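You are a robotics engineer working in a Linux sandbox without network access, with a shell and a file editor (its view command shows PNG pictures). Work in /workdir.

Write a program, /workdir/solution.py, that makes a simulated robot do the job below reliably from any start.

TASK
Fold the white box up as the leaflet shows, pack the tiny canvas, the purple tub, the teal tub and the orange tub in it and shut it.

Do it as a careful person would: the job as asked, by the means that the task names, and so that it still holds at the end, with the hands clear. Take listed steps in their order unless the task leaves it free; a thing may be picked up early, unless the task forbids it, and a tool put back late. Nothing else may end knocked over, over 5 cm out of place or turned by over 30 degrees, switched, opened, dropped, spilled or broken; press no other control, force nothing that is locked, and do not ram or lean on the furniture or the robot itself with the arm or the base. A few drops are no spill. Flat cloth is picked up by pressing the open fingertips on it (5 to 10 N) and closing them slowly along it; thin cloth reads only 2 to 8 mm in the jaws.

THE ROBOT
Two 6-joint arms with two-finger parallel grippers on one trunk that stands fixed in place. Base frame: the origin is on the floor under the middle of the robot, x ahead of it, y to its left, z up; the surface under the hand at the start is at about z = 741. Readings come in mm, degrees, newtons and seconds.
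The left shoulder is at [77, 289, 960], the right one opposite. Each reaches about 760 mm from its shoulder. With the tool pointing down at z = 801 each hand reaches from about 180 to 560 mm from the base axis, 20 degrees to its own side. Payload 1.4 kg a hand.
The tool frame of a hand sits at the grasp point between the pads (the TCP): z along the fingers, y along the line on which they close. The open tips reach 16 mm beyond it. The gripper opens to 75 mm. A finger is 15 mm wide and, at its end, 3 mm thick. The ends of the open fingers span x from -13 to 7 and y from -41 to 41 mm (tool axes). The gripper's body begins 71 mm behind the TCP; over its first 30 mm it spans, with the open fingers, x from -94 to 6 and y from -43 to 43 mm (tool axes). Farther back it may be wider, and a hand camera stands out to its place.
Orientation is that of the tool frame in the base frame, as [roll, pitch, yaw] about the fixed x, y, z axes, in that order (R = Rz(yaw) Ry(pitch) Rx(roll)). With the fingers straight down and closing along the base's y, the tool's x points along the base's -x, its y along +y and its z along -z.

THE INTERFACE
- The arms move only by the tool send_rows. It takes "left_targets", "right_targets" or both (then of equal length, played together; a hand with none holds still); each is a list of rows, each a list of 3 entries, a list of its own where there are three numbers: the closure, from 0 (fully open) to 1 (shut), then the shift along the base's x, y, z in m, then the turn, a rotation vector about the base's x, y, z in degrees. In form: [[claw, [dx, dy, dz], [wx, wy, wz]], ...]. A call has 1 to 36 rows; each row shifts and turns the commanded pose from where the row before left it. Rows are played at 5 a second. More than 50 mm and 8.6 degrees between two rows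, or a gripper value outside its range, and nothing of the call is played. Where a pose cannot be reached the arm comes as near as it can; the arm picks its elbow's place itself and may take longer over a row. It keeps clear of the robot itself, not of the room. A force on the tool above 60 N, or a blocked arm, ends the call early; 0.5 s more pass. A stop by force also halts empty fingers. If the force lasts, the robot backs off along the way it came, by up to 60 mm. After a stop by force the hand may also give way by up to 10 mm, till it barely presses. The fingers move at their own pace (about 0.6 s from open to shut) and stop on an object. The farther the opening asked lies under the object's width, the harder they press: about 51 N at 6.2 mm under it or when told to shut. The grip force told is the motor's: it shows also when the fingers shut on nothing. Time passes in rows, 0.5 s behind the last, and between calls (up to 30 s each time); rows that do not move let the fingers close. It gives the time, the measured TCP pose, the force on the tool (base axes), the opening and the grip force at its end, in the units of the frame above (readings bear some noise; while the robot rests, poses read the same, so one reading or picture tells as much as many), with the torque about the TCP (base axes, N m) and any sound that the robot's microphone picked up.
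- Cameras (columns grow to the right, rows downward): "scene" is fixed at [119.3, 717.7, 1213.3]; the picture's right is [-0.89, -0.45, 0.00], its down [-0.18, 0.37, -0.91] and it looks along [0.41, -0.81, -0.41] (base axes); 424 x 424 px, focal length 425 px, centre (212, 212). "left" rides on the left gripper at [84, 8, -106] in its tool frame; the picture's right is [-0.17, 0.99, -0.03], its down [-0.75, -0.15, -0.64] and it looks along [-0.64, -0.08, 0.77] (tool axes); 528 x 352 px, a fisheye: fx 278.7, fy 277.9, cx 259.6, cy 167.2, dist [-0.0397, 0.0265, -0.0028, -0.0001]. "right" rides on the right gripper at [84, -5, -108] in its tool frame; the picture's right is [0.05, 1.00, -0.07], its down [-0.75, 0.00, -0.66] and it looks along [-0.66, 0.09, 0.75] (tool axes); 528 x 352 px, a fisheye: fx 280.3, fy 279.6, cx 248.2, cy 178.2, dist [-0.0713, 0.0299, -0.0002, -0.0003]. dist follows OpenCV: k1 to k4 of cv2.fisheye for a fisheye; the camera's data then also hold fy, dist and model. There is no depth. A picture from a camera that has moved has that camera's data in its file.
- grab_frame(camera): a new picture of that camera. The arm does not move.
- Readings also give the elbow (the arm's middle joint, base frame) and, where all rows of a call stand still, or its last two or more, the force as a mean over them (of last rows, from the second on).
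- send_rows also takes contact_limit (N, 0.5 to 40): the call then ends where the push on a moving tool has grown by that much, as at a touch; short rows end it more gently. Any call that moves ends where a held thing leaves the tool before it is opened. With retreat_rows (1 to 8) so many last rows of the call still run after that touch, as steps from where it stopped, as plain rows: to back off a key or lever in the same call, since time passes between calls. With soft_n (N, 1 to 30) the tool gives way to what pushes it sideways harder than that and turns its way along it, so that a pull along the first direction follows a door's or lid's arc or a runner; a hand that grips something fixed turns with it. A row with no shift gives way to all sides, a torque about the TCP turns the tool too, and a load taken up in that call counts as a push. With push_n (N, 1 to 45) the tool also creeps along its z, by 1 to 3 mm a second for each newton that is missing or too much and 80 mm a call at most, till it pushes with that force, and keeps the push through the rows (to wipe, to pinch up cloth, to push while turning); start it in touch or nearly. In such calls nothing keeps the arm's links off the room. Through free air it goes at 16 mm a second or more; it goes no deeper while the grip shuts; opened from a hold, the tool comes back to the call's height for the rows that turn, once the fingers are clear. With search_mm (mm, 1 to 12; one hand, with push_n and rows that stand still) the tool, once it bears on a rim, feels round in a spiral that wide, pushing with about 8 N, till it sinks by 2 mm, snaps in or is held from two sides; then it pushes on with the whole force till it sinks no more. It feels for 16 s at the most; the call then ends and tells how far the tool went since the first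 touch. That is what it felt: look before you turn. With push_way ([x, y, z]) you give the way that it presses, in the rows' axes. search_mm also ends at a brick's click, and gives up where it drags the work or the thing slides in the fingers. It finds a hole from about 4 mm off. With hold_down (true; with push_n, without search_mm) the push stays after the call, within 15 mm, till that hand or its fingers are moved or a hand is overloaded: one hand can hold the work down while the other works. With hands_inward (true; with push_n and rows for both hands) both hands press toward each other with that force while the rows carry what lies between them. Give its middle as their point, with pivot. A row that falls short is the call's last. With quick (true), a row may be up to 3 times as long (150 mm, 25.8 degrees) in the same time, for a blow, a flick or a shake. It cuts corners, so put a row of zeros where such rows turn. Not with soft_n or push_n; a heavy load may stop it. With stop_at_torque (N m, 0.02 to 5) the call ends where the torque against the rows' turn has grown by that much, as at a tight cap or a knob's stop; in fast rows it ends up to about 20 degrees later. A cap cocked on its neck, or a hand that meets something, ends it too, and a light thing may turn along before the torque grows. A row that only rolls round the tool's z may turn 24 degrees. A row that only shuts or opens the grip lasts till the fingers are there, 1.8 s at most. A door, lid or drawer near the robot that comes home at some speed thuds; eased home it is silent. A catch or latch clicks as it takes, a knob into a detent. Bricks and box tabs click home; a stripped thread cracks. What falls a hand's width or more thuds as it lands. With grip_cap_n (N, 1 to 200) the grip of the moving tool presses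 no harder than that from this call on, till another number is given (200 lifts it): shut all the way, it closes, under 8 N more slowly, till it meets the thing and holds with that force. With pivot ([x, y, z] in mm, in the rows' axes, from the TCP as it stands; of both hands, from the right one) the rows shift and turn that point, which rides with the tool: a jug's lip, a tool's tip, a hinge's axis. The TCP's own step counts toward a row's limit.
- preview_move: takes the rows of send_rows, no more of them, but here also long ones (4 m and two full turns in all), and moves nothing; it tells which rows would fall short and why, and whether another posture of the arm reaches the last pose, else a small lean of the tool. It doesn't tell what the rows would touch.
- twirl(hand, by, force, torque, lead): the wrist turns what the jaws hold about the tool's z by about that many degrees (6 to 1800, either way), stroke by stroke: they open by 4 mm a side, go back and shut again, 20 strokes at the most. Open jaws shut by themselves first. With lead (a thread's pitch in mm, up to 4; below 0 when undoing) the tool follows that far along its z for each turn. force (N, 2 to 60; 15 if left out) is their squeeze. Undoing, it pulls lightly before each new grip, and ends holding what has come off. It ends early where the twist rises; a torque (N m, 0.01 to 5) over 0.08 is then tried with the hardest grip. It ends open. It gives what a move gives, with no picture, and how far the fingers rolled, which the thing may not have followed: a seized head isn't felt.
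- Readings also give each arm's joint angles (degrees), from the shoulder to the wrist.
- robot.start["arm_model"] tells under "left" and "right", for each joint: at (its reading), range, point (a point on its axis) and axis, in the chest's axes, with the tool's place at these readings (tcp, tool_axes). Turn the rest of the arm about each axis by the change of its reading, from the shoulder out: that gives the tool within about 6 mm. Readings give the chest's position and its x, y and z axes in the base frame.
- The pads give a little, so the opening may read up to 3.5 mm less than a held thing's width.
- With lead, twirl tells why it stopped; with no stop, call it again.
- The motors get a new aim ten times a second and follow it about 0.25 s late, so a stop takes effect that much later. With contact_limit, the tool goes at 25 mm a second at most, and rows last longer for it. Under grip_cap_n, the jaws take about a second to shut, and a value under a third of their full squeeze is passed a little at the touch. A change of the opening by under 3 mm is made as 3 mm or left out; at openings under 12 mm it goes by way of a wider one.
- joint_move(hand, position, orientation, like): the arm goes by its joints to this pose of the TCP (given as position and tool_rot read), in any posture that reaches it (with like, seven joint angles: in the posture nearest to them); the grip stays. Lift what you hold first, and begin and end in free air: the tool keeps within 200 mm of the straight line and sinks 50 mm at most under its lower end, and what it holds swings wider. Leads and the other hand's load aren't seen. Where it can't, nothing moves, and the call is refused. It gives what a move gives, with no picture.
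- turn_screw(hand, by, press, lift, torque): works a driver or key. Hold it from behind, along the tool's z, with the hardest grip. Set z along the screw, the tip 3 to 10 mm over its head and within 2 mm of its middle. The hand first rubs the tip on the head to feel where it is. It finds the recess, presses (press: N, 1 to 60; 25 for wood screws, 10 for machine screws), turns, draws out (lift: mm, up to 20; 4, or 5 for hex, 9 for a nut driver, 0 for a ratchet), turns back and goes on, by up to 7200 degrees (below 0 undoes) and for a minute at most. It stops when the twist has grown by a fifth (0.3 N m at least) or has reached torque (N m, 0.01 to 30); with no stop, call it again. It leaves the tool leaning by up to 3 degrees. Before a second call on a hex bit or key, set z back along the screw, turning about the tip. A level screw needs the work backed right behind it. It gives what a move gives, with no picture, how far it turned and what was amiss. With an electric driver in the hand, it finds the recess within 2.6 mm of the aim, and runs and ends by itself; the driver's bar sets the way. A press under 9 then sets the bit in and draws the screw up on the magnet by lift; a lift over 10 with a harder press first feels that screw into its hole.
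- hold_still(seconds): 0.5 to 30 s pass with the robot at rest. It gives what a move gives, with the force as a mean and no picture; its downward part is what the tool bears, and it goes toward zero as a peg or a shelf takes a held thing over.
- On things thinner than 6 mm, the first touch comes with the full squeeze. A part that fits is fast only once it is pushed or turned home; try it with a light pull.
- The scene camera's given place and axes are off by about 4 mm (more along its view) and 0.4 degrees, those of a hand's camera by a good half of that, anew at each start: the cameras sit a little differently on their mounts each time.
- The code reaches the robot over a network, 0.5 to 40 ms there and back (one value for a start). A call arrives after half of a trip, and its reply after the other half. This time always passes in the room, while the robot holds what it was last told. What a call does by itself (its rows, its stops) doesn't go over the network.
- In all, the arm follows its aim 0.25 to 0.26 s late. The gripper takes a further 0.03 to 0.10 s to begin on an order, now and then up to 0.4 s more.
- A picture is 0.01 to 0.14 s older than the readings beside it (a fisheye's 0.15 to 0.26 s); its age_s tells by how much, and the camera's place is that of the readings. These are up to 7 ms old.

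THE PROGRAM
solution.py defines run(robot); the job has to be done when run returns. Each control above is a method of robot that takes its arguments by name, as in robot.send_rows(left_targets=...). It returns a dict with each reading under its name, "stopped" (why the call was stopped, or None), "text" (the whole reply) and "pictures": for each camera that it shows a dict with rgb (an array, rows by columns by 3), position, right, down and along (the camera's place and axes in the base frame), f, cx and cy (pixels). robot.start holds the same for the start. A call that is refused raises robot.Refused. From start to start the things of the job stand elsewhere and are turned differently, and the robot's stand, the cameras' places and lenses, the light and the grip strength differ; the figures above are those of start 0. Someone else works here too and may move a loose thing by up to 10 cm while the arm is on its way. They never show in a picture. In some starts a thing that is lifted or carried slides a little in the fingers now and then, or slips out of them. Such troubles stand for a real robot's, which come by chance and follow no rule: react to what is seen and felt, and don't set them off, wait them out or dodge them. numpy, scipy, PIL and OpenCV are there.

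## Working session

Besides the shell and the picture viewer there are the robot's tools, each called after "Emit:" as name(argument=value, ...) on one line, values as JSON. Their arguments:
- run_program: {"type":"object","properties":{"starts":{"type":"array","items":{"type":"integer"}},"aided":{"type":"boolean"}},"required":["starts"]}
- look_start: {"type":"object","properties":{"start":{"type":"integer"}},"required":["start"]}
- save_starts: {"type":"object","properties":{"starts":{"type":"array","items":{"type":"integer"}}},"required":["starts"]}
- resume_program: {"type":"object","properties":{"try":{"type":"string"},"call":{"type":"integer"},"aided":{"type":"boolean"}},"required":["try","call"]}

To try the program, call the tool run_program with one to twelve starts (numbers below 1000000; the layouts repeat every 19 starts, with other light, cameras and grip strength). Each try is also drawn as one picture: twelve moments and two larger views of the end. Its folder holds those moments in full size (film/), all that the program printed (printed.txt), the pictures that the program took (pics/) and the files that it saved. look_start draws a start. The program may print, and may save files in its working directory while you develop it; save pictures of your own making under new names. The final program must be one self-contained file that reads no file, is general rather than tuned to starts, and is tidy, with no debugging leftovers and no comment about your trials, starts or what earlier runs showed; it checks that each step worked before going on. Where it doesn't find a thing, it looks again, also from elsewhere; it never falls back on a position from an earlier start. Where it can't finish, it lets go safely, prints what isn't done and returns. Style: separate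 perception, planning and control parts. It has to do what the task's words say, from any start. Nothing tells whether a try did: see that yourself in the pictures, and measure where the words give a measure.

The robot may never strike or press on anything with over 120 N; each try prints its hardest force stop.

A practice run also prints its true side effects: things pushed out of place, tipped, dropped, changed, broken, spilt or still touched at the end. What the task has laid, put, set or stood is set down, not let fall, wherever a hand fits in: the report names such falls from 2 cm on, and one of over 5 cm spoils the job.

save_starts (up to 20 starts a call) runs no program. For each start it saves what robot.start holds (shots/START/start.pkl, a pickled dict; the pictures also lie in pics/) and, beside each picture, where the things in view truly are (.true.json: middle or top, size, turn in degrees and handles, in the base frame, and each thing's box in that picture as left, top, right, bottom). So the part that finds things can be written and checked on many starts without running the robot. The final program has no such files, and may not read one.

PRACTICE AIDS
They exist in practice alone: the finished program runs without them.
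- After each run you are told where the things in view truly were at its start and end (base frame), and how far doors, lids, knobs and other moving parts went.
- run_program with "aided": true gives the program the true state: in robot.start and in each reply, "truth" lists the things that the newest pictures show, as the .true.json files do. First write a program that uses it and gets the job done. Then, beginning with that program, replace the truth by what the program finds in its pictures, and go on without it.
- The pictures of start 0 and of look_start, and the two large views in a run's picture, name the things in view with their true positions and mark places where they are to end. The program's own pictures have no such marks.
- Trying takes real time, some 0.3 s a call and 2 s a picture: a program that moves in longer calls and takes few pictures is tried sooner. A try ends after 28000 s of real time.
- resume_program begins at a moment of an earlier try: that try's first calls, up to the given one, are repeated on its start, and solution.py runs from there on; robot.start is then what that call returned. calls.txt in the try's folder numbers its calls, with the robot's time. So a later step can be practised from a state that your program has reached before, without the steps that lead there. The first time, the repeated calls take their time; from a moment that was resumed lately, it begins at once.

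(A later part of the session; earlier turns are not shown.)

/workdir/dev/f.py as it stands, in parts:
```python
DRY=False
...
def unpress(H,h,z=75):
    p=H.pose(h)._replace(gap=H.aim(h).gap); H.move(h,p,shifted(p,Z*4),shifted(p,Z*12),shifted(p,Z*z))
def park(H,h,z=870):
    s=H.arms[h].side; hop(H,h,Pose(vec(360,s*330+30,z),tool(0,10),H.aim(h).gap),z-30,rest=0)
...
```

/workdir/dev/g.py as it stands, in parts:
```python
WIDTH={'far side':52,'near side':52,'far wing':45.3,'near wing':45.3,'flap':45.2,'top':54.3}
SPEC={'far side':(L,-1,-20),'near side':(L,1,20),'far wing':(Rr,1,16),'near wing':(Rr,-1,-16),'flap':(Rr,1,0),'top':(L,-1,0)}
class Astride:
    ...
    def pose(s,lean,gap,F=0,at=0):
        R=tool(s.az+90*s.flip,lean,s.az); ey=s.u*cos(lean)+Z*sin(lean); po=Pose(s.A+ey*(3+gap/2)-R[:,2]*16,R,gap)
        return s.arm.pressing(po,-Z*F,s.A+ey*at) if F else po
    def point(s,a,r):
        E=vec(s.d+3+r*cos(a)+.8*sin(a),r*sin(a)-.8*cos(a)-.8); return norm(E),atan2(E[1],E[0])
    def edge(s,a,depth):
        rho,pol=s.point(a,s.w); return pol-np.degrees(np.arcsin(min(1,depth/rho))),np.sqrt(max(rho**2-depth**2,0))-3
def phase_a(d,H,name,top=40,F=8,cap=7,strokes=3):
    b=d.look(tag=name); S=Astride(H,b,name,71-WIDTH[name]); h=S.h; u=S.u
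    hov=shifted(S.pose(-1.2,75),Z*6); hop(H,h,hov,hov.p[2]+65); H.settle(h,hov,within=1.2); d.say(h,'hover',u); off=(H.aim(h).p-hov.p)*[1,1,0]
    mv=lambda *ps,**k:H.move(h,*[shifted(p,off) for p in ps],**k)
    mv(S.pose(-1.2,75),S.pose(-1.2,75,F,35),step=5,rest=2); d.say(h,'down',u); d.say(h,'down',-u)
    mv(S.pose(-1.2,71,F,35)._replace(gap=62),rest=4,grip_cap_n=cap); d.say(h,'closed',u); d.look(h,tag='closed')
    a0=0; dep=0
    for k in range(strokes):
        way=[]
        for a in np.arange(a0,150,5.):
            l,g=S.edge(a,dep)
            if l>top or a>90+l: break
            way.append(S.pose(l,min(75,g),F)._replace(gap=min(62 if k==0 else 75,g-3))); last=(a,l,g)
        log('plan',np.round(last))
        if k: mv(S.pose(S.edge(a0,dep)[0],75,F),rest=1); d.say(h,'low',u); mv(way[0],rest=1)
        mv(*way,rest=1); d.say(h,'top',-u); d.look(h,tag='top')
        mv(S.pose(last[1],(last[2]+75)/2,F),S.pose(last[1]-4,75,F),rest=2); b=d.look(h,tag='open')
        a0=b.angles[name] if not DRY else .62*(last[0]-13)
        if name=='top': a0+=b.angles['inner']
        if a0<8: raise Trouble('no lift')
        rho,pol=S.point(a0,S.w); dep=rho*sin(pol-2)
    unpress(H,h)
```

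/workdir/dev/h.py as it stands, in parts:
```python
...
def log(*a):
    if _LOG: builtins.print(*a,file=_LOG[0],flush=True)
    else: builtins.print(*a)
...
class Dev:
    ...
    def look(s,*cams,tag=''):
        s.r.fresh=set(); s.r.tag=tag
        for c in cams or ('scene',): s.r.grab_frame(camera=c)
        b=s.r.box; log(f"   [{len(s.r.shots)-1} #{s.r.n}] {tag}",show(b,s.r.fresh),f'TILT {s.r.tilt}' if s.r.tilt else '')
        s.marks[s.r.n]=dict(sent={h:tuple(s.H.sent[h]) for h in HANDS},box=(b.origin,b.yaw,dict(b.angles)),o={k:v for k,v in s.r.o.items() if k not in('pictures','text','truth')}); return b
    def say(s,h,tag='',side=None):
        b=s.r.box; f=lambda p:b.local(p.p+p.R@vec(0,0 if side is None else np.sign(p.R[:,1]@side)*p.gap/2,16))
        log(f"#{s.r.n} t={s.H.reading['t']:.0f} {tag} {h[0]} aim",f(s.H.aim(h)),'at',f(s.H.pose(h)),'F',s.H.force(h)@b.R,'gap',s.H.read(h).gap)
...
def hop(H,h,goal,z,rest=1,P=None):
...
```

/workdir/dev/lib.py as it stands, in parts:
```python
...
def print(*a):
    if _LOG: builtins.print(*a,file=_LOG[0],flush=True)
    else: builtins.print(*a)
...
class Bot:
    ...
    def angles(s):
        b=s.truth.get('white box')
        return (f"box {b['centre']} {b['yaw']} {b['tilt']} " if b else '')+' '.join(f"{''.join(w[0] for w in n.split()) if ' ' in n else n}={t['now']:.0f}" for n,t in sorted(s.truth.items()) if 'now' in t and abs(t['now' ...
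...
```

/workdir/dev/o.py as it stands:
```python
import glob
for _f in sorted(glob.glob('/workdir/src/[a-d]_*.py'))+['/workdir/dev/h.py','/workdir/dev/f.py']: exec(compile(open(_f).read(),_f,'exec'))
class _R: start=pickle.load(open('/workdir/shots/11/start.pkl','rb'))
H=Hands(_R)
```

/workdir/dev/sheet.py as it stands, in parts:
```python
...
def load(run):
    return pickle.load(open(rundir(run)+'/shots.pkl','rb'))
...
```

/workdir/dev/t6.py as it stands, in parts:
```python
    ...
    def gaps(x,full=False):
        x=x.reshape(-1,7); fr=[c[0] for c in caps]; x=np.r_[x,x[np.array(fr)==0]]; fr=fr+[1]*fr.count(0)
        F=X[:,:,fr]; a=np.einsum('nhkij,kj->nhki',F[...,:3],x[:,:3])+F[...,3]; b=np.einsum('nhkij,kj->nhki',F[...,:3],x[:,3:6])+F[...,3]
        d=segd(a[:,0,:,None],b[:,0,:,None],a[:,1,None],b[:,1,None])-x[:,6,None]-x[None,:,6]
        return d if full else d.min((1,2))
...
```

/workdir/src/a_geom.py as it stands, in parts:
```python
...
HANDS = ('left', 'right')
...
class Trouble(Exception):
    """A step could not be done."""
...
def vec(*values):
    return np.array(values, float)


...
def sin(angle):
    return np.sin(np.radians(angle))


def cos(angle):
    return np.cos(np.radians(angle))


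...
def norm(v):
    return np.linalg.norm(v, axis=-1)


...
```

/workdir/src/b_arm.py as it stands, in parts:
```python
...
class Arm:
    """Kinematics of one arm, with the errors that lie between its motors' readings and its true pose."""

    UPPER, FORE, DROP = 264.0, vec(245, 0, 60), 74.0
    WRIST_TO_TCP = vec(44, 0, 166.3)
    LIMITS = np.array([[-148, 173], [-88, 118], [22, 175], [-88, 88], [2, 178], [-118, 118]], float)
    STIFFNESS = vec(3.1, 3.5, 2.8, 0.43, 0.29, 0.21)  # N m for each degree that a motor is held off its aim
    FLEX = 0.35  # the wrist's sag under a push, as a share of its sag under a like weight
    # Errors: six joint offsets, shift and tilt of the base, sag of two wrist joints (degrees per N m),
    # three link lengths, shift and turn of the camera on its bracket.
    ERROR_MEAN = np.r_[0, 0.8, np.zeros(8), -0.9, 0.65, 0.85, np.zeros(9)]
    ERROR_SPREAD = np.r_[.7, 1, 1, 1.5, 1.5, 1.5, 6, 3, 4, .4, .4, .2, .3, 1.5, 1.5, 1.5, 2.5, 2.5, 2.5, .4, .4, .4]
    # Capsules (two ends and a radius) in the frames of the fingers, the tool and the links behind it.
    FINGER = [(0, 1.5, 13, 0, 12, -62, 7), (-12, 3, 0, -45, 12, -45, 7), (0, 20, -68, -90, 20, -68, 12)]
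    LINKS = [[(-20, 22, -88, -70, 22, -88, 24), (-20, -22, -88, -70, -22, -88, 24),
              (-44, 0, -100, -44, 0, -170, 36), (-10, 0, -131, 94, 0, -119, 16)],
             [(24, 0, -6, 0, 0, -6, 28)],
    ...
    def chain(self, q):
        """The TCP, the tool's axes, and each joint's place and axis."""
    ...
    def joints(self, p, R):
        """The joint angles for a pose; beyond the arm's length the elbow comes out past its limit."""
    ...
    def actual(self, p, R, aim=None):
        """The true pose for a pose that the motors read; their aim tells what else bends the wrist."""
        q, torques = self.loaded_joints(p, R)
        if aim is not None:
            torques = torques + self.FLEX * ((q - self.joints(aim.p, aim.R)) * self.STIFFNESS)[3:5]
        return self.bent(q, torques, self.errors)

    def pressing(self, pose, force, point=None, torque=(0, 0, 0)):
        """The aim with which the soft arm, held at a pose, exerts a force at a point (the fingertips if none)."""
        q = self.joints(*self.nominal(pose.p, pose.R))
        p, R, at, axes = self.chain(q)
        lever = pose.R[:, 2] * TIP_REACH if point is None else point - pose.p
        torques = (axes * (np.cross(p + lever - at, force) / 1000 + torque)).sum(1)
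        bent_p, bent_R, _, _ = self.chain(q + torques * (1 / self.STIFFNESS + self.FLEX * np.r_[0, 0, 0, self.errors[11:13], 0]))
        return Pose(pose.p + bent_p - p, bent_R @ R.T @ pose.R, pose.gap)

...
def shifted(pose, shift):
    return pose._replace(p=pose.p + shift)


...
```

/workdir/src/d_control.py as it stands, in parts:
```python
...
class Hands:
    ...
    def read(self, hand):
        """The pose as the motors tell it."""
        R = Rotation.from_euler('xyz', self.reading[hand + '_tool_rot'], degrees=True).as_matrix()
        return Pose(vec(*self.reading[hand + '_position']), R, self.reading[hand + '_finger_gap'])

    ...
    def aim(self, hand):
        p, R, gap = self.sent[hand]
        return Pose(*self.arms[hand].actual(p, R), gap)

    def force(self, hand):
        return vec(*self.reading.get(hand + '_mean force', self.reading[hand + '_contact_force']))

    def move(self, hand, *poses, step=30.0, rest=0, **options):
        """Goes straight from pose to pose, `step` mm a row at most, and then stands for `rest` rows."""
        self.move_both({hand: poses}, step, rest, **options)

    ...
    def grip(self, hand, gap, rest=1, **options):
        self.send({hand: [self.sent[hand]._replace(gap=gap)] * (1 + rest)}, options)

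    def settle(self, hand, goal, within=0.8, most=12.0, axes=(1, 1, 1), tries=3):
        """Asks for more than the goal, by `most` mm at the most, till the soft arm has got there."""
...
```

```bash
cd /workdir/dev; python3 - <<'EOF'
s=open('g.py').read()
s=s.replace("if a0<8: raise","if a0<3: raise").replace("dep=rho*sin(pol-2)","dep=rho*sin(pol-min(2,a0/8-1.2))")
open('g.py','w').write(s)
EOF
cat > x1.py <<'EOF'
START=11; RESUME=(17,11)
def main(d,H):
    park(H,Rr)
    for n,k in (('near side',dict(cap=7,strokes=4)),('far side',dict(cap=15,F=14)),('flap',dict(cap=12,F=12)),('near wing',dict(cap=20,F=14)),('far wing',dict(cap=12,F=14))):
        if n=='flap': park(H,L)
        try: phase_a(d,H,n,**k)
        except Trouble as e: log(e); H.grip(SPEC[n][0],75); unpress(H,SPEC[n][0])
    d.look('scene',L,Rr)
EOF
./mx f.py g.py x1.py | head -3
```

```text
calls
132
```

Emit:
resume_program(try="017_start11", call=11, aided=true)

```text
start 11: the program ran to its end; ended at 162 s after 119 calls; force stops 0; side effects: none; picture: runs/024_start11/film.png
truly, at the start (base frame, mm): white box middle [379.0, 136.0, 748.0], turned -178.0 degrees; tiny canvas middle [520.0, -329.0, 756.0], turned -7.0 degrees; white box inside top [380.0, 135.0, 749.0], turned -178.0 degrees; purple tub middle [561.0, 151.0, 763.0], turned 79.0 degrees; teal tub middle [564.0, -135.0, 763.0], turned 59.0 degrees; orange tub middle [572.0, 44.0, 763.0], turned -57.0 degrees; white box right side middle [267.0, 133.0, 748.0], turned to -0.0 degrees (shut 90.0, open 0.0); white box right back ear middle [271.0, 28.0, 748.0], turned to 0.0 degrees (shut 90.0, open 0.0); white box back wall middle [382.0, 30.0, 748.0], turned to -0.0 degrees (shut 90.0, open 0.0);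 white box right front ear middle [265.0, 239.0, 748.0], turned to -0.0 degrees (shut 90.0, open 0.0); white box front wall middle [376.0, 242.0, 748.0], turned to -0.0 degrees (shut 90.0, open 0.0); white box right lid wing middle [283.0, -78.0, 748.0], turned to 0.0 degrees (shut 90.0, open 0.0); white box lid flap middle [388.0, -170.0, 748.0], turned to 0.0 degrees (shut 90.0, open 0.0); white box wall top middle [376.0, 270.0, 748.0], turned to -0.0 degrees (shut 90.0, open 0.0); white box lid middle [385.0, -72.0, 748.0], turned to 0.0 degrees (shut 90.0, open 0.0); white box left side middle [492.0, 139.0, 748.0], turned to -0.0 degrees (shut 90.0, open 0.0)
truly, at the end (base frame, mm): white box middle [369.0, 82.0, 748.0], turned -179.0 degrees; tiny canvas middle [520.0, -329.0, 756.0], turned -7.0 degrees; white box inside top [369.0, 81.0, 749.0], turned -179.0 degrees; purple tub middle [561.0, 151.0, 763.0], turned 79.0 degrees; teal tub middle [564.0, -135.0, 763.0], turned 59.0 degrees; orange tub middle [572.0, 44.0, 763.0], turned -57.0 degrees; white box left lid wing middle [462.0, -129.0, 766.0], turned to 63.1 degrees (shut 90.0, open 0.0); white box lid middle [370.0, -126.0, 748.0], turned to 0.0 degrees (shut 90.0, open 0.0); white box lid flap middle [371.0, -222.0, 758.0], turned to 26.3 degrees (shut 90.0, open 0.0); white box left back ear middle [479.0, -22.0, 758.0], turned to 0.0 degrees (shut 90.0, open 0.0); white box inner wall middle [367.0, 244.0, 748.0], turned to 0.0 degrees (shut 90.0, open 0.0); white box back wall middle [370.0, -24.0, 748.0], turned to -0.0 degrees (shut 90.0, open 0.0); white box wall top middle [367.0, 216.0, 748.0], turned to 0.0 degrees (shut 90.0, open 0.0); white box front wall middle [368.0, 187.0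, 748.0], turned to 0.1 degrees (shut 90.0, open 0.0); white box right lid wing middle [268.0, -131.0, 753.0], turned to 12.9 degrees (shut 90.0, open 0.0); white box right front ear middle [256.0, 187.0, 753.0], turned to -0.0 degrees (shut 90.0, open 0.0)
truly, parts that move: white box right side turns from 90 (shut) to 0 (open) degrees: -0 at the start, -0 to 11.4 on the way, 11.4 at the end; white box right back ear turns from 90 (shut) to 0 (open) degrees: 0 at the start, 0 to 0 on the way, 0 at the end; white box back wall turns from 90 (shut) to 0 (open) degrees: -0 at the start, -0.1 to -0 on the way, -0 at the end; white box right front ear turns from 90 (shut) to 0 (open) degrees: -0 at the start, -0 to -0 on the way, -0 at the end; white box front wall turns from 90 (shut) to 0 (open) degrees: -0 at the start, -0 to 0.2 on the way, 0.1 at the end; white box right lid wing turns from 90 (shut) to 0 (open) degrees: 0 at the start, 0 to 13.3 on the way, 12.9 at the end; white box lid flap turns from 90 (shut) to 0 (open) degrees: 0 at the start, 0 to 26.4 on the way, 26.3 at the end; white box wall top turns from 90 (shut) to 0 (open) degrees: -0 at the start, -0 to -0 on the way, 0 at the end
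```

```bash
cd /workdir/dev; ./lg | grep -v "hover\|down"
```

```text
 [0 #13] near side [369.8 65.2 747] 0.4 
#18 t=22 closed l aim [-138 21.8 -4.2] at [-138.8 22.2 -0.1] F [-3.2 -1.2 12.7] gap 70.3 |[1 #19] closed [368.5 65.5 747] 0.5 
plan [55 38 64]
#20 t=25 top l aim [-59.3 17.3 -6.5] at [-68.7 21.7 3.2] F [-0.5 0.3 8] gap 62.2 |[2 #21] top [372 64.9 747] 0.0 ns=11 |[3 #23] open [372 64.9 747] 0.0 ns=11 
plan [66 39 60]
#24 t=28 low l aim [-152.4 21.3 -2] at [-148 21.3 2.4] F [-2.7 -2.6 16.5] gap 74.3
#26 t=32 top l aim [-62.5 17.3 -6.9] at [-74.6 21.9 3.4] F [-0.9 0.8 5.6] gap 58.0 |[4 #27] top [370.1 65.4 747] 0.1 ns=11 |[5 #29] open [370.3 65.7 747] 0.2 ns=11 
plan [66 39 60]
#30 t=35 low l aim [-150.6 21.1 -2] at [-148.5 21.6 3.8] F [-1.7 -3 15.6] gap 74.8
#32 t=39 top l aim [-60.8 16.8 -6.9] at [-72.7 21.9 4] F [-1.7 1.9 3.4] gap 58.7 |[6 #33] top [370.1 65.9 747] 0.4 ns=11 |[7 #35] open [370.1 66.5 747] 0.4 ns=11 
plan [66 39 60]
#36 t=42 low l aim [-150.3 20.8 -2] at [-148.2 22 3.9] F [-2.3 -2.1 19.4] gap 74.3
#38 t=46 top l aim [-60.5 16.2 -6.9] at [-73.5 21.5 3.9] F [-2.4 0.5 4.7] gap 57.5 |[8 #39] top [369.9 66.5 747] 0.4 ns=11 |[9 #41] open [369.9 66.6 747] 0.4 ns=11 |[10 #43] far side [368.8 67.5 747] 0.4 ns=11 
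#49 t=59 closed l aim [122.6 20.6 -19.9] at [134.7 22.2 -2.6] F [3.7 -2.4 22.9] gap 69.7 |[11 #50] closed [369.7 67.5 747] 0.3 ns=11 
plan [55 38 64]
#51 ['stopped in row 13 (left hand): the held thing left the tool; the commanded pose is now the measured one']
a move ended early: stopped in row 13 (left hand): the held thing left the tool; the commanded pose is now the measured one |[12 #55] flap [367.3 66.6 747] 0.7 
#61 t=78 closed r aim [-3.5 -327.7 -7.4] at [-2.2 -330.2 0.4] F [3.1 -2.2 21.8] gap 70.6 |[13 #62] closed [367 64.5 747] 0.8 
plan [65 39 60]
#63 t=81 top r aim [0.9 -246.3 -11.2] at [-1.1 -258.8 3.3] F [0.8 -0.4 11.3] gap 55.9 |[14 #64] top [366.8 68.5 747] 0.7 flap=25 |[15 #66] open [366.8 68.5 747] 0.7 flap=25 
plan [90 40 48]
#67 t=84 low r aim [-3 -342 -2.4] at [-0.7 -337.9 5.1] F [2.2 -2.2 20.5] gap 74.8
#69 t=89 top r aim [1.5 -249.8 -12] at [-1.2 -264.2 4.1] F [-0.2 -2.2 9.4] gap 42.8 |[16 #70] top [367 85.6 747] 0.4 flap=26 |[17 #72] open [367 85.6 747] 0.4 flap=26 
plan [91 40 47]
#73 t=92 low r aim [-1.9 -359.1 -2.3] at [-1 -357.4 6.6] F [2.4 -4.3 23] gap 74.5
#75 t=97 top r aim [2.1 -267 -11.9] at [-0.3 -283.2 3.6] F [1 -1.4 9] gap 43.3 |[18 #76] top [367.8 83.6 747] 0.2 flap=26 |[19 #78] open [367.8 83.6 747] 0.2 flap=26 |[20 #80] near wing [367.8 83.6 747] 0.2 flap=26 
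#84 t=108 closed r aim [-134.5 -223.8 -6.1] at [-130.3 -225.4 0.4] F [-1.3 2.7 23.9] gap 70.1 |[21 #85] closed [367 83.5 747] 0.0 flap=26 ns=11 
plan [65 39 60]
#86 t=112 top r aim [-44.8 -217.3 -14.8] at [-59.2 -224.2 3.1] F [0.7 1.2 12.1] gap 58.0 |[22 #87] top [367.2 83.6 747] 0.5 flap=26 nw=13 |[23 #89] open [367 83.6 747] 0.4 flap=26 nw=13 
plan [73 37 56]
#90 t=115 low r aim [-149 -223.8 -3.3] at [-138.4 -226 2.9] F [-4.1 2.2 25.9] gap 74.5
#92 t=120 top r aim [-47.6 -217.3 -13.6] at [-63.1 -224.3 3.3] F [-0.4 0.6 11.7] gap 52.8 |[24 #93] top [365.1 83.5 747] 0.4 flap=26 nw=13 |[25 #95] open [365.1 83.5 747] 0.4 flap=26 nw=13 
plan [73 37 57]
#96 t=122 low r aim [-147.1 -223.8 -3.4] at [-138.2 -225.1 4.1] F [-3.1 2.3 23] gap 74.8
#98 t=127 top r aim [-45.6 -217.2 -13.6] at [-62.6 -224.2 2.8] F [-0.1 1.6 11.6] gap 53.1 |[26 #99] top [363.6 83.5 747] 0.3 flap=26 nw=13 |[27 #101] open [363.6 83.5 747] 0.3 flap=26 ns=11 nw=13 |[28 #103] far wing [363.5 82.6 747] 0.3 flap=26 nw=13 
#109 t=139 closed r aim [111.6 -223.9 -17.5] at [124.3 -226.5 -2.3] F [4 3.1 22.9] gap 71.8 |[29 #110] closed [363.4 82.6 747] 0.3 flap=26 fs=23 fw=1 nw=13 
plan [65 39 60]
#111 t=143 top r aim [29.2 -230 -19.4] at [55.3 -226.2 2] F [-4 1.3 19.2] gap 57.4 |[30 #112] top [365.4 82.5 747] 0.2 flap=26 fw=28 nw=13 |[31 #114] open [366.8 81.9 747] 0.4 flap=26 fw=28 nw=13 
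plan [93 39 46]
#115 t=146 low r aim [121.2 -223.5 -11.4] at [129.1 -226.6 3.7] F [2.1 2.9 22.5] gap 74.8
#117 t=150 top r aim [25.2 -229.4 -20] at [55.7 -225 3.2] F [-0.1 -0.3 11.8] gap 44.8 |[32 #118] top [367.1 81.6 747] 0.5 flap=26 fw=94 nw=13 |[33 #120] open [367.1 81.6 747] 0.5 flap=26 fw=46 nw=13 
plan [121 33 23]
#121 t=153 low r aim [120.6 -223.4 -11.4] at [129.8 -226.8 3.9] F [0.9 2.5 23.4] gap 74.3
#123 t=159 top r aim [25.2 -228.7 -18.9] at [57.4 -223.3 2.3] F [1.2 -0.4 14.4] gap 19.7 |[34 #124] top [368.8 81.6 747] 0.4 flap=26 fw=125 nw=13 |[35 #126] open [368.2 81.6 747] 0.5 flap=26 fs=23 fw=63 nw=13 |[38 #130] [368.5 81.6 747] 0.5 flap=26 fw=63 nw=13 
```

```bash
cd /workdir/dev; python3 sheet.py last "[13,14,15,16,17,29,30,32,34]" 0.8
```

```text
(no output)
```

View /workdir/v/s.png

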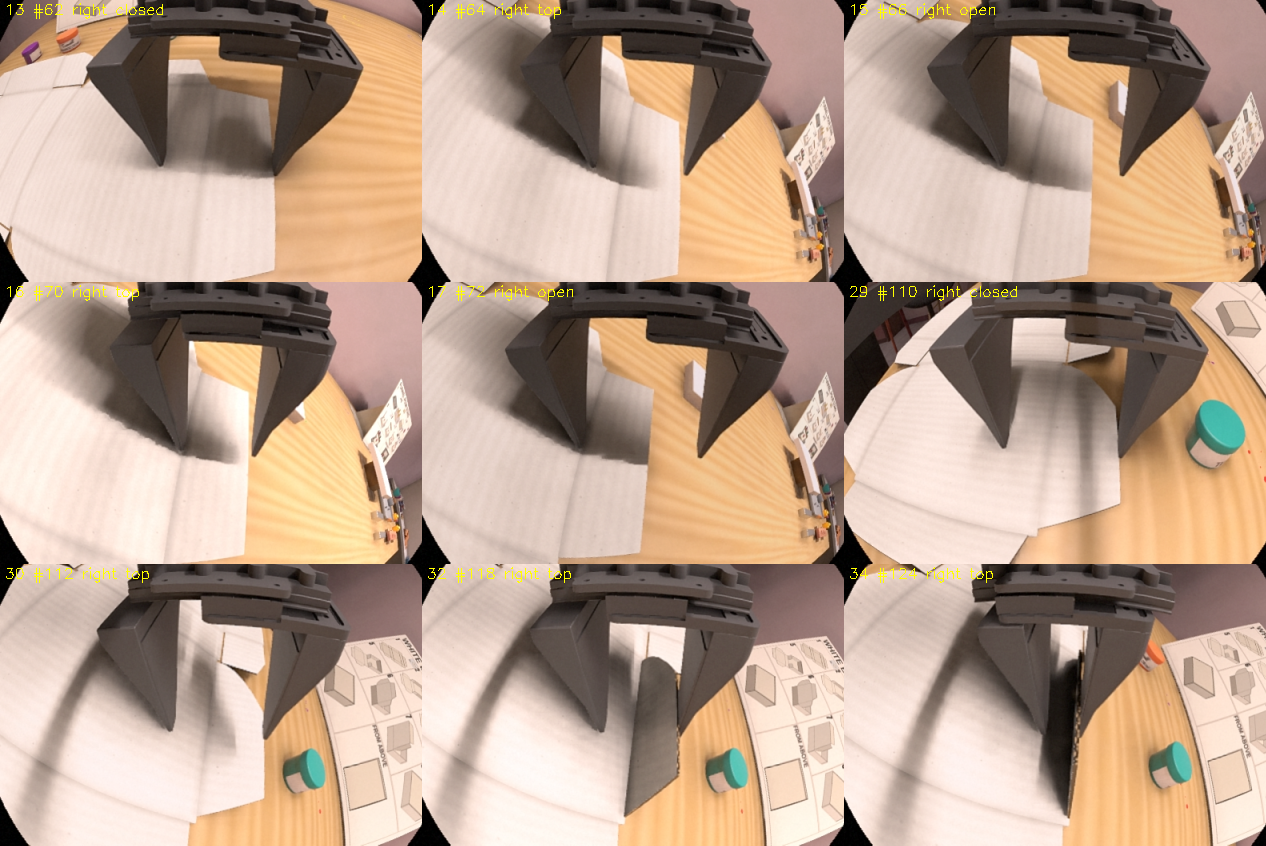

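```bash
cd /workdir/dev; cat > k2.py <<'EOF'
from o import *
import sys
np.set_printoptions(precision=2)
for h in HANDS:
  arm=H.arms[h]; D=[];T=[];N=[]
  for r in ('022','023','024'):
    for n,m in pickle.load(open(f'/workdir/runs/{r}_start11/marks.pkl','rb')).items():
        o=m['o']; R=Rotation.from_euler('xyz',o[h+'_tool_rot'],degrees=True).as_matrix(); p=vec(*o[h+'_position'])
        q=arm.joints(p,R); qa=arm.joints(*m['sent'][h][:2]); _,_,at,ax=arm.chain(q); F=vec(*o[h+'_contact_force']); M=vec(*o[h+'_torque'])
        if norm(F)>3: D.append(q-qa); T.append((ax*(np.cross(p-at,F)/1000+M)).sum(1)); N.append((r,n,F))
  D,T=np.array(D),np.array(T)
  for j in range(6):
    c=np.polyfit(D[:,j],T[:,j],1); print(h,j,c,np.std(T[:,j]-np.polyval(c,D[:,j])).round(3),D[:,j].min().round(1),D[:,j].max().round(1))
  if h=='right':
    for n,dd,t in zip(N,D,T):
      if n[0]=='024': print(n,dd,t)
EOF
python3 k2.py | cut -c1-170 | head -24
```

```text
left 0 [3.48 0.26] 0.433 -0.5 0.2
left 1 [ 5.49 -1.46] 1.145 -1.7 0.1
left 2 [ 3.09 -1.44] 1.291 -0.8 0.4
left 3 [ 0.22 -0.01] 0.26 -1.9 3.7
left 4 [ 0.2  -0.02] 0.102 -1.4 2.6
left 5 [0.17 0.01] 0.048 -1.3 1.2
right 0 [5.14 0.06] 0.626 -1.6 0.3
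right 1 [ 5.   -1.26] 1.404 -1.7 0.5
right 2 [ 2.69 -1.05] 1.279 -1.1 0.5
right 3 [0.24 0.03] 0.312 -5.5 7.2
right 4 [0.22 0.03] 0.135 -4.1 17.1
right 5 [ 0.17 -0.03] 0.054 -6.7 1.7
('024', 62, array([ 3.5, -1.6, 22. ])) [-0.05 -1.07 -0.58  1.39 -0.51 -0.04] [-0.74 -7.16 -4.41  0.2  -0.16 -0.07]
('024', 64, array([ 0.8, -0.4, 11.3])) [ 0.05 -0.77 -0.35  2.98  2.84 -1.26] [-0.24 -3.61 -1.35  1.05  0.72 -0.25]
('024', 66, array([ 2.1,  3.8, 15.1])) [ 0.26 -0.76 -0.45  2.89  3.32 -0.97] [ 0.94 -5.31 -2.99  0.63  0.38 -0.18]
('024', 70, array([-0.2, -2.2,  9.4])) [ 0.12 -0.63 -0.38  3.47  3.2  -0.95] [-0.65 -2.57 -0.38  1.36  0.81 -0.35]
('024', 72, array([ 3.6,  2. , 12. ])) [ 0.27 -0.68 -0.51  3.34  3.45 -0.56] [ 0.25 -4.44 -2.79  0.27  0.64 -0.16]
('024', 76, array([ 1. , -1.4,  9. ])) [-0.11 -0.81  0.06  3.1   3.44 -1.24] [-0.51 -2.7  -0.83  1.04  0.85 -0.32]
('024', 78, array([ 2.7, -0.1, 10.5])) [ 0.08 -0.12 -1.15  3.9   3.72 -1.33] [-0.28 -3.66 -1.99  0.51  0.82 -0.22]
('024', 85, array([-1.6,  1.4, 24.1])) [-0.06 -0.8  -1.03  1.29  2.05  0.38] [ 0.52 -6.2  -3.44  0.38  0.49  0.09]
('024', 87, array([ 0.7,  1.2, 12.1])) [-0.07 -0.79 -0.43  4.97 -0.55  1.58] [ 0.2  -3.69 -1.28  1.4  -0.18  0.27]
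('024', 89, array([ 5.1,  3.2, 15.5])) [-0.3  -0.52 -0.92  4.98 -0.85  0.97] [-0.03 -5.49 -3.42  0.63 -0.09  0.11]
('024', 93, array([-0.4,  0.6, 11.7])) [-0.06 -0.52 -0.62  5.04 -0.57  1.62] [ 0.24 -3.29 -0.82  1.57 -0.16  0.31]
('024', 95, array([ 2.9,  2.1, 13.8])) [-0.16 -0.39 -1.02  5.04 -0.77  1.11] [ 0.03 -4.54 -2.49  0.82 -0.05  0.19]
```

```bash
cd /workdir/dev; cat > x1.py <<'EOF'
START=11; RESUME=(24,66)
def main(d,H):
    name='flap'; b=d.look(Rr); S=Astride(H,b,name,22); h=S.h; u=S.u; F=12
    a0=25; rho,pol=S.point(a0,S.w); dep=rho*sin(pol-2)
    H.move(h,S.pose(2,75,F),rest=1); b=d.look(h,tag='low'); d.say(h,'low',-u)
    for a in (25,25,35,45,55,65,75,85,85,85):
        l,g=S.edge(a,dep); H.move(h,S.pose(l,g,F)._replace(gap=g-3),rest=1); d.look(h,tag=f'a={a} l={l:.0f} g={g:.0f}'); d.say(h,'',-u); d.say(h,'',u)
EOF
./mx f.py g.py x1.py | head -3
```

```text
calls
89
```

Emit:
resume_program(try="024_start11", call=66, aided=true)

```text
start 11: the program ran to its end; ended at 94 s after 23 calls; force stops 0; side effects: kit box lid is still touched; kit box flap is still touched; picture: runs/025_start11/film.png
truly, at the start (base frame, mm): white box middle [379.0, 136.0, 748.0], turned -178.0 degrees; tiny canvas middle [520.0, -329.0, 756.0], turned -7.0 degrees; white box inside top [380.0, 135.0, 749.0], turned -178.0 degrees; purple tub middle [561.0, 151.0, 763.0], turned 79.0 degrees; teal tub middle [564.0, -135.0, 763.0], turned 59.0 degrees; orange tub middle [572.0, 44.0, 763.0], turned -57.0 degrees; white box right side middle [267.0, 133.0, 748.0], turned to -0.0 degrees (shut 90.0, open 0.0); white box right back ear middle [271.0, 28.0, 748.0], turned to 0.0 degrees (shut 90.0, open 0.0); white box back wall middle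 [382.0, 30.0, 748.0], turned to -0.0 degrees (shut 90.0, open 0.0); white box right front ear middle [265.0, 239.0, 748.0], turned to -0.0 degrees (shut 90.0, open 0.0); white box front wall middle [376.0, 242.0, 748.0], turned to -0.0 degrees (shut 90.0, open 0.0); white box right lid wing middle [283.0, -78.0, 748.0], turned to 0.0 degrees (shut 90.0, open 0.0); white box lid flap middle [388.0, -170.0, 748.0], turned to 0.0 degrees (shut 90.0, open 0.0); white box wall top middle [376.0, 270.0, 748.0], turned to -0.0 degrees (shut 90.0, open 0.0); white box lid middle [385.0, -72.0, 748.0], turned to 0.0 degrees (shut 90.0, open 0.0); white box left side middle [492.0, 139.0, 748.0], turned to -0.0 degrees (shut 90.0, open 0.0)
truly, at the end (base frame, mm): white box middle [367.0, 75.0, 748.0], turned -179.0 degrees; tiny canvas middle [520.0, -329.0, 756.0], turned -7.0 degrees; white box inside top [367.0, 74.0, 749.0], turned -179.0 degrees; purple tub middle [561.0, 151.0, 763.0], turned 79.0 degrees; teal tub middle [564.0, -135.0, 763.0], turned 59.0 degrees; orange tub middle [572.0, 44.0, 763.0], turned -57.0 degrees; white box lid flap middle [370.0, -215.0, 769.0], turned to 72.7 degrees (shut 90.0, open 0.0); white box lid middle [369.0, -133.0, 748.0], turned to 0.0 degrees (shut 90.0, open 0.0); white box left lid wing middle [472.0, -135.0, 748.0], turned to 0.1 degrees (shut 90.0, open 0.0); white box right lid wing middle [266.0, -138.0, 748.0], turned to 0.1 degrees (shut 90.0, open 0.0); white box inner wall middle [365.0, 237.0, 748.0], turned to 0.0 degrees (shut 90.0, open 0.0); white box back wall middle [368.0, -31.0, 748.0], turned to -0.0 degrees (shut 90.0, open 0.0); white box wall top middle [365.0, 209.0, 748.0], turned to 0.0 degrees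 (shut 90.0, open 0.0); white box left back ear middle [478.0, -29.0, 758.0], turned to 0.0 degrees (shut 90.0, open 0.0); white box right back ear middle [257.0, -31.0, 753.0], turned to 0.0 degrees (shut 90.0, open 0.0); white box front wall middle [366.0, 181.0, 748.0], turned to 0.2 degrees (shut 90.0, open 0.0)
truly, parts that move: white box right side turns from 90 (shut) to 0 (open) degrees: -0 at the start, -0 to 11.4 on the way, 11.4 at the end; white box right back ear turns from 90 (shut) to 0 (open) degrees: 0 at the start, 0 to 0 on the way, 0 at the end; white box back wall turns from 90 (shut) to 0 (open) degrees: -0 at the start, -0.1 to -0 on the way, -0 at the end; white box right front ear turns from 90 (shut) to 0 (open) degrees: -0 at the start, -0 to -0 on the way, -0 at the end; white box front wall turns from 90 (shut) to 0 (open) degrees: -0 at the start, -0 to 0.2 on the way, 0.2 at the end; white box right lid wing turns from 90 (shut) to 0 (open) degrees: 0 at the start, 0 to 0.1 on the way, 0.1 at the end; white box lid flap turns from 90 (shut) to 0 (open) degrees: 0 at the start, 0 to 72.8 on the way, 72.7 at the end; white box wall top turns from 90 (shut) to 0 (open) degrees: -0 at the start, -0 to -0 on the way, 0 at the end
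```

```bash
cd /workdir/dev; ./lg
```

```text
 [0 #67] [366.8 68.5 747] 0.7 flap=25 |[1 #69] low [366.8 68.5 747] 0.7 flap=25 
#69 t=84 low r aim [-2.4 -268.4 -7.4] at [-1.2 -263.4 2.2] F [4 -1.3 20.4] gap 74.8 |[2 #71] a=25 l=2 g=64 [366.8 68.5 747] 0.7 flap=25 
#71 t=85 r aim [-2.3 -269.2 -7.1] at [-1.5 -263.5 2.1] F [3.3 -1.5 19.6] gap 62.4
#71 t=85 r aim [-2.4 -329.9 -3.1] at [-1.6 -325.9 4.5] F [3.3 -1.5 19.6] gap 62.4 |[3 #73] a=25 l=2 g=64 [366.8 68.5 747] 0.7 flap=25 
#73 t=86 r aim [-2.3 -269.2 -7.1] at [-1.6 -263.6 2.1] F [2.1 -2.2 19.9] gap 62.4
#73 t=86 r aim [-2.4 -329.9 -3.1] at [-1.5 -326 4.5] F [2.1 -2.2 19.9] gap 62.4 |[4 #75] a=35 l=8 g=62 [366.8 67.9 747] 0.7 flap=35 
#75 t=87 r aim [-1.7 -265.7 -6.3] at [-1.3 -262.7 2.2] F [2.5 -1.3 21.6] gap 60.1
#75 t=87 r aim [-2 -324.3 3.1] at [-1.3 -322.2 11.1] F [2.5 -1.3 21.6] gap 60.1 |[5 #77] a=45 l=14 g=60 [366.8 67.9 747] 0.7 flap=45 
#77 t=88 r aim [-0.8 -262.6 -6.1] at [-1 -263.3 2.2] F [0.3 0.5 21.2] gap 57.8
#77 t=88 r aim [-1.5 -318.1 8.3] at [-0.9 -319 17.4] F [0.3 0.5 21.2] gap 57.8 |[6 #79] a=55 l=21 g=58 [366.8 67.9 747] 0.7 flap=55 
#79 t=89 r aim [0.1 -259.3 -6.5] at [-0.7 -263.7 2.7] F [1.2 -0.1 17.3] gap 55.2
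#79 t=89 r aim [-0.9 -310.9 12.1] at [-0.8 -314.9 23.1] F [1.2 -0.1 17.3] gap 55.2 |[7 #81] a=65 l=27 g=55 [366.8 68.9 747] 0.7 flap=63 
#81 t=90 r aim [0.9 -257.1 -7.6] at [-0.7 -265.4 2.9] F [1.1 -0.9 14.5] gap 51.9
#81 t=90 r aim [-0.4 -304.1 14.5] at [-0.8 -311.1 27.5] F [1.1 -0.9 14.5] gap 51.9 |[8 #83] a=75 l=33 g=52 [366.8 71.4 747] 0.7 flap=69 
#83 t=91 r aim [1.6 -256.5 -9.4] at [-0.8 -267.4 3.4] F [0.8 -1 12.1] gap 48.4
#83 t=91 r aim [-0.2 -298.4 15.4] at [-0.8 -307.4 30.7] F [0.8 -1 12.1] gap 48.4 |[9 #85] a=85 l=39 g=48 [366.8 74.6 747] 0.7 flap=73 
#85 t=92 r aim [2 -257.4 -11.8] at [-0.7 -271.1 3.5] F [1 -2.3 10.2] gap 44.9
#85 t=92 r aim [-0.1 -293.6 14.8] at [-0.8 -305.3 32.6] F [1 -2.3 10.2] gap 44.9 |[10 #87] a=85 l=39 g=48 [366.8 74.6 747] 0.7 flap=73 
#87 t=93 r aim [2 -257.4 -11.8] at [-0.7 -271.1 3.5] F [0.4 -1.3 10.1] gap 44.9
#87 t=93 r aim [-0.1 -293.6 14.8] at [-0.8 -305.3 32.6] F [0.4 -1.3 10.1] gap 44.9 |[11 #89] a=85 l=39 g=48 [366.8 74.6 747] 0.7 flap=73 
#89 t=94 r aim [2 -257.4 -11.8] at [-0.7 -271.1 3.5] F [0.6 -1.2 9.8] gap 44.9
#89 t=94 r aim [-0.1 -293.6 14.8] at [-0.8 -305.3 32.6] F [0.6 -1.2 9.8] gap 44.9
```

```bash
cd /workdir/dev; cat > x1.py <<'EOF'
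START=11; RESUME=(17,11)
def lift(d,H,name,cap,gaps,F=10,slow=False):
    b=d.look(tag=name); S=Astride(H,b,name,71-WIDTH[name]); h=S.h; u=S.u
    hov=shifted(S.pose(-1.2,75),Z*6); hop(H,h,hov,hov.p[2]+65); H.settle(h,hov,within=1.2); off=(H.aim(h).p-hov.p)*[1,1,0]
    mv=lambda *ps,**k:H.move(h,*[shifted(p,off) for p in ps],**k)
    rep=lambda t:d.look(h,tag=f"{t} gap {H.read(h).gap} f {H.reading[h+'_grip_force']} Fz {H.force(h)[2]}")
    mv(S.pose(-1.2,75),S.pose(-1.2,75,F,35),step=5,rest=1)
    mv(S.pose(-1.2,71,F,35)._replace(gap=gaps[0]),rest=2,grip_cap_n=cap); rep('closed')
    way=[S.pose(l,S.edge(l*1.42,0)[1],F)._replace(gap=g) for l,g in zip((0,7,14,21,28),gaps[1:])]
    for w in ([[p] for p in way] if slow else [way]):
        try: mv(*w)
        except Trouble as e: pass
        rep('')
    mv(S.pose(28,75,F),rest=2); rep('open'); unpress(H,h)
def main(d,H):
    park(H,Rr)
    lift(d,H,'near side',200,(68,68,65,62,59,56))
    lift(d,H,'far side',7,(0,)*6,slow=True)
    lift(d,H,'top',200,(68,68,68,65,62,59))
    park(H,L)
    lift(d,H,'flap',7,(0,)*6)
    lift(d,H,'near wing',10,(50,)*6)
    lift(d,H,'far wing',7,(50,)*6,slow=True)
EOF
./mx f.py g.py x1.py | head -3
```

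```text
calls
89
```

Emit:
resume_program(try="017_start11", call=11, aided=true)

```text
start 11: the program ran to its end; ended at 93 s after 85 calls; force stops 0; side effects: none; picture: runs/026_start11/film.png
truly, at the start (base frame, mm): white box middle [379.0, 136.0, 748.0], turned -178.0 degrees; tiny canvas middle [520.0, -329.0, 756.0], turned -7.0 degrees; white box inside top [380.0, 135.0, 749.0], turned -178.0 degrees; purple tub middle [561.0, 151.0, 763.0], turned 79.0 degrees; teal tub middle [564.0, -135.0, 763.0], turned 59.0 degrees; orange tub middle [572.0, 44.0, 763.0], turned -57.0 degrees; white box right side middle [267.0, 133.0, 748.0], turned to -0.0 degrees (shut 90.0, open 0.0); white box right back ear middle [271.0, 28.0, 748.0], turned to 0.0 degrees (shut 90.0, open 0.0); white box back wall middle [382.0, 30.0, 748.0], turned to -0.0 degrees (shut 90.0, open 0.0); white box right front ear middle [265.0, 239.0, 748.0], turned to -0.0 degrees (shut 90.0, open 0.0); white box front wall middle [376.0, 242.0, 748.0], turned to -0.0 degrees (shut 90.0, open 0.0); white box right lid wing middle [283.0, -78.0, 748.0], turned to 0.0 degrees (shut 90.0, open 0.0); white box lid flap middle [388.0, -170.0, 748.0], turned to 0.0 degrees (shut 90.0, open 0.0); white box wall top middle [376.0, 270.0, 748.0], turned to -0.0 degrees (shut 90.0, open 0.0); white box lid middle [385.0, -72.0, 748.0], turned to 0.0 degrees (shut 90.0, open 0.0); white box left side middle [492.0, 139.0, 748.0], turned to -0.0 degrees (shut 90.0, open 0.0)
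truly, at the end (base frame, mm): white box middle [374.0, 57.0, 748.0], turned 179.0 degrees; tiny canvas middle [520.0, -329.0, 756.0], turned -7.0 degrees; white box inside top [374.0, 56.0, 749.0], turned 179.0 degrees; purple tub middle [561.0, 151.0, 763.0], turned 79.0 degrees; teal tub middle [564.0, -135.0, 763.0], turned 59.0 degrees; orange tub middle [572.0, 44.0, 763.0], turned -57.0 degrees; white box left lid wing middle [473.0, -156.0, 750.0], turned to 6.3 degrees (shut 90.0, open 0.0); white box lid middle [371.0, -151.0, 748.0], turned to 0.0 degrees (shut 90.0, open 0.0); white box lid flap middle [369.0, -248.0, 754.0], turned to 15.7 degrees (shut 90.0, open 0.0); white box left back ear middle [483.0, -50.0, 753.0], turned to 0.1 degrees (shut 90.0, open 0.0); white box back wall middle [372.0, -49.0, 748.0], turned to -0.0 degrees (shut 90.0, open 0.0); white box inner wall middle [377.0, 219.0, 749.0], turned to 0.2 degrees (shut 90.0, open 0.0); white box wall top middle [376.0, 191.0, 748.0], turned to 1.0 degrees (shut 90.0, open 0.0); white box right lid wing middle [268.0, -153.0, 752.0], turned to 11.1 degrees (shut 90.0, open 0.0); white box front wall middle [376.0, 163.0, 748.0], turned to -0.0 degrees (shut 90.0, open 0.0); white box right front ear middle [264.0, 165.0, 748.0], turned to 0.0 degrees (shut 90.0, open 0.0)
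truly, parts that move: white box right side turns from 90 (shut) to 0 (open) degrees: -0 at the start, -0 to 0.1 on the way, 0.1 at the end; white box right back ear turns from 90 (shut) to 0 (open) degrees: 0 at the start, 0 to 0 on the way, 0 at the end; white box back wall turns from 90 (shut) to 0 (open) degrees: -0 at the start, -0.1 to 0.1 on the way, -0 at the end; white box right front ear turns from 90 (shut) to 0 (open) degrees: -0 at the start, -0 to -0 on the way, 0 at the end; white box front wall turns from 90 (shut) to 0 (open) degrees: -0 at the start, -0 to -0 on the way, -0 at the end; white box right lid wing turns from 90 (shut) to 0 (open) degrees: 0 at the start, 0 to 11.1 on the way, 11.1 at the end; white box lid flap turns from 90 (shut) to 0 (open) degrees: 0 at the start, 0 to 15.7 on the way, 15.7 at the end; white box wall top turns from 90 (shut) to 0 (open) degrees: -0 at the start, -0 to 1 on the way, 1 at the end
```

```bash
cd /workdir/dev; ./lg
```

```text
 [0 #13] near side [369.8 65.2 747] 0.4 |[1 #18] closed gap 70.4 f 13.7 Fz 18.16 [368 65.5 747] 0.4 |[2 #20] gap 55.6 f 0.1 Fz 7.3 [373.9 64.5 747] -0.1 |[3 #22] open gap 74.1 f 0.1 Fz 12.44 [374 64.5 747] 0.0 |[4 #24] far side [372.8 65.6 747] -0.1 |[5 #29] closed gap 69.9 f 4.2 Fz 19.02 [374.7 66 747] -0.2 |[6 #31] gap 69.9 f 4.4 Fz 16.8 [374.4 66.5 747] -0.2 fs=2 |[7 #33] gap 67.8 f 17.0 Fz 18.5 [374.4 66.5 747] -0.2 fs=12 |[8 #35] gap 67.2 f 3.3 Fz 18.1 [374.4 66.5 747] -0.2 fs=21 |[9 #37] gap 66.1 f 2.6 Fz 17.6 [374.4 66.5 747] -0.2 fs=30 |[10 #39] gap 57.1 f 0.0 Fz 13.8 [375.6 66.5 747] -0.3 fs=11 |[11 #41] open gap 74.3 f 0.1 Fz 13.17 [376.2 66.5 747] -0.3 fs=11 |[12 #43] top [377.6 66.5 747] -0.3 fs=11 |[13 #48] closed gap 70.3 f 12.3 Fz 18.23 [377.3 67.5 747] -0.3 fs=11 |[14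 #50] gap 58.7 f 0.1 Fz 10.3 [377.3 62.6 747] -0.3 top=1 fs=11 |[15 #52] open gap 74.1 f 0.1 Fz 13.11 [377.3 62.6 747] -0.3 top=1 fs=11 |[16 #55] flap [377.3 62.9 747] -0.3 top=1 |[17 #61] closed gap 69.4 f 8.6 Fz 19.18 [376.8 61.6 747] -0.1 top=1 |[18 #63] gap 58.0 f 0.0 Fz 12.1 [377 60.6 747] -0.4 top=1 flap=16 |[19 #65] open gap 74.3 f 0.0 Fz 14.74 [376.9 59.6 747] -0.4 top=1 flap=16 |[20 #67] near wing [376.5 59.5 747] -0.3 top=1 flap=16 |[21 #73] closed gap 70.6 f 6.8 Fz 21.72 [374.9 58.9 747] -0.4 top=1 flap=16 |[22 #75] gap 57.8 f 0.0 Fz 12.7 [372.9 58.6 747] -0.5 top=1 flap=16 nw=11 |[23 #77] open gap 74.3 f 0.2 Fz 14.45 [372.2 58.6 747] -0.7 top=1 flap=16 nw=11 |[24 #79] far wing [372.2 58.5 747] -0.7 top=1 flap=16 nw=11 |[25 #83] closed gap 70.0 f 9.2 Fz 18.58 [372.2 58.4 747] -0.7 top=1 flap=16 fs=11 nw=11 |[26 #85] gap 70.0 f 8.5 Fz 18.6 [372.2 58.4 747] -0.7 top=1 flap=16 fs=11 fw=3 nw=11 |[27 #87] gap 69.4 f 5.7 Fz 19.6 [372.2 58.4 747] -0.7 top=1 flap=16 fs=11 fw=14 nw=11 |[28 #89] gap 60.8 f 0.0 Fz 12.7 [371.8 58.5 747] -1.0 top=1 flap=16 fs=11 fw=6 nw=11 |[29 #91] gap 49.6 f 0.0 Fz 16.0 [373 58.5 747] -0.8 top=1 flap=16 fs=11 fw=6 nw=11 |[30 #93] gap 49.4 f 0.1 Fz 15.0 [373 58.5 747] -0.8 top=1 flap=16 fs=11 fw=6 nw=11 |[31 #95] open gap 74.5 f 0.1 Fz 13.58 [373 58.5 747] -0.8 top=1 flap=16 fs=11 fw=6 nw=11 
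```

```bash
cd /workdir/dev; python3 - <<'EOF'
s=open('../src/b_arm.py').read()
s=s.replace("vec(3.1, 3.5, 2.8, 0.43, 0.29, 0.21)","vec(4.0, 5.0, 3.5, 0.22, 0.21, 0.17)")
s=s.replace("    FLEX = 0.35  # the wrist's sag under a push, as a share of its sag under a like weight\n","")
s=s.replace("self.FLEX * ((q - self.joints(aim.p, aim.R)) * self.STIFFNESS)[3:5]","((q - self.joints(aim.p, aim.R)) * self.STIFFNESS)[3:5]").replace("self.FLEX * np.r_","np.r_")
open('../src/b_arm.py','w').write(s)
s=open('g.py').read()
s=s[:s.index('def phase_a')]+'''def place(d,H,name,dd,lean,gap,F,at,z=65):
    b=d.look(tag=name); S=Astride(H,b,name,dd); h=S.h
    hov=shifted(S.pose(lean,gap),Z*5)
    if z: hop(H,h,hov,hov.p[2]+z)
    else: H.move(h,hov,rest=1)
    H.settle(h,hov,within=1.2); H.move(h,shifted(H.aim(h),-Z*6),S.pose(lean,gap,F,at),step=5,rest=1); d.say(h,'placed',-S.u)
    S.rep=lambda t:d.look(h,tag=f"{t} gap {H.read(h).gap} f {H.reading[h+'_grip_force']} Fz {H.force(h)[2]:.0f} pin {(H.pose(h).p+H.pose(h).R@vec(0,-np.sign(H.pose(h).R[:,1]@S.u)*(H.read(h).gap/2+3),16)-S.A)@np.c_[S.u,Z]}")
    return S
def angle(b,name): return b.angles[name]+(name=='top')*b.angles['inner']
def soft(H,h,*ps,**k):
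    try: H.move(h,*ps,**k)
    except Trouble as e:
        if 'left the tool' not in str(e): raise
def lift(d,H,name,F=18,dd=0,top=40,cap=200,z=65):
    w=WIDTH[name]+dd; S=place(d,H,name,dd,-1.5,w+4,F,w/2,z); h=S.h
    H.move(h,S.pose(-1.5,w,F,w/2)._replace(gap=w-3),rest=1,grip_cap_n=cap); S.rep('closed')
    soft(H,h,*[S.pose(l,w,F)._replace(gap=w-3) for l in np.linspace(0,top,7)],rest=1); S.rep('top')
    H.move(h,S.pose(top,w+8,F),S.pose(top*.6,70,F),S.pose(4,75,F),S.pose(4,75,1),shifted(S.pose(4,75),Z*5)); return angle(S.rep('open'),name)
def strokes(d,H,name,a0,n,F=15,top=40,goal=None):
    w=WIDTH[name]; S=place(d,H,name,min(w+3,70-w*cos(a0)),1,75,F,0,0); h=S.h
    for k in range(n):
        rho,pol=S.point(a0,w); dep=rho*sin(pol-1); way=[]
        for a in np.arange(a0,150,6.):
            l,g=S.edge(a,dep-min(4,(a-a0)/8))
            if l>top or a>90+l: break
            way.append(S.pose(l,g,F)._replace(gap=g-2*max(0,1-(a-l)/35))); last=(a,l,g)
        if goal and a>90+l-3:
            r=(S.d+3)*sin(last[1])
            for a in np.linspace(last[0],goal,5)[1:]:
                rho,l=S.point(a,r); way.append(S.pose(l,rho-3,F+3,rho*0.3*(a-90)/75)); last=(a,l,rho-3,r)
        soft(H,h,S.pose(1,75,F),S.pose(1,(75+way[0].gap)/2,F),way[0],*way,rest=1,grip_cap_n=200); S.rep(f'top {np.round(last)}')
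        H.move(h,*[S.pose(l,g,F) for l,g in zip(np.linspace(max(last[1],30),20,4),np.linspace(last[2]+8,75,4))],S.pose(1,75,F)); a0=angle(S.rep('open'),name) if not DRY else .62*(last[0]-13)
    H.move(h,S.pose(1,75,1),shifted(S.pose(1,75),Z*5)); return a0
def crease(d,H,name,goal,**k):
    for t in range(2):
        a=lift(d,H,name,z=65*(t==0),**k)+17*DRY
        if a>9: break
    else: raise Trouble('no lift')
    a=strokes(d,H,name,a,2)
    for t in range(2):
        a=strokes(d,H,name,a,1,goal=goal)
        if a>.62*(goal-13)-4: break
    h=SPEC[name][0]; H.move(h,shifted(H.aim(h),Z*65))
'''
open('g.py','w').write(s)
EOF
cat > x1.py <<'EOF'
START=11; RESUME=(17,11)
def main(d,H):
    park(H,Rr)
    for n,goal in (('far side',145),('near side',145),('flap',160),('near wing',160),('far wing',160)):
        if n=='flap': park(H,L)
        d.only=[n]
        try: crease(d,H,n,goal)
        except Trouble as e: log(e); H.grip(SPEC[n][0],75); unpress(H,SPEC[n][0])
    d.only=None; d.look('scene',L,Rr)
EOF
sed -i 's/show(b,s.r.fresh),f/show(b,s.r.fresh\&set(getattr(s,"only",None) or s.r.fresh)),f/' h.py
./mx f.py g.py x1.py | head
```

```text
calls
165
```

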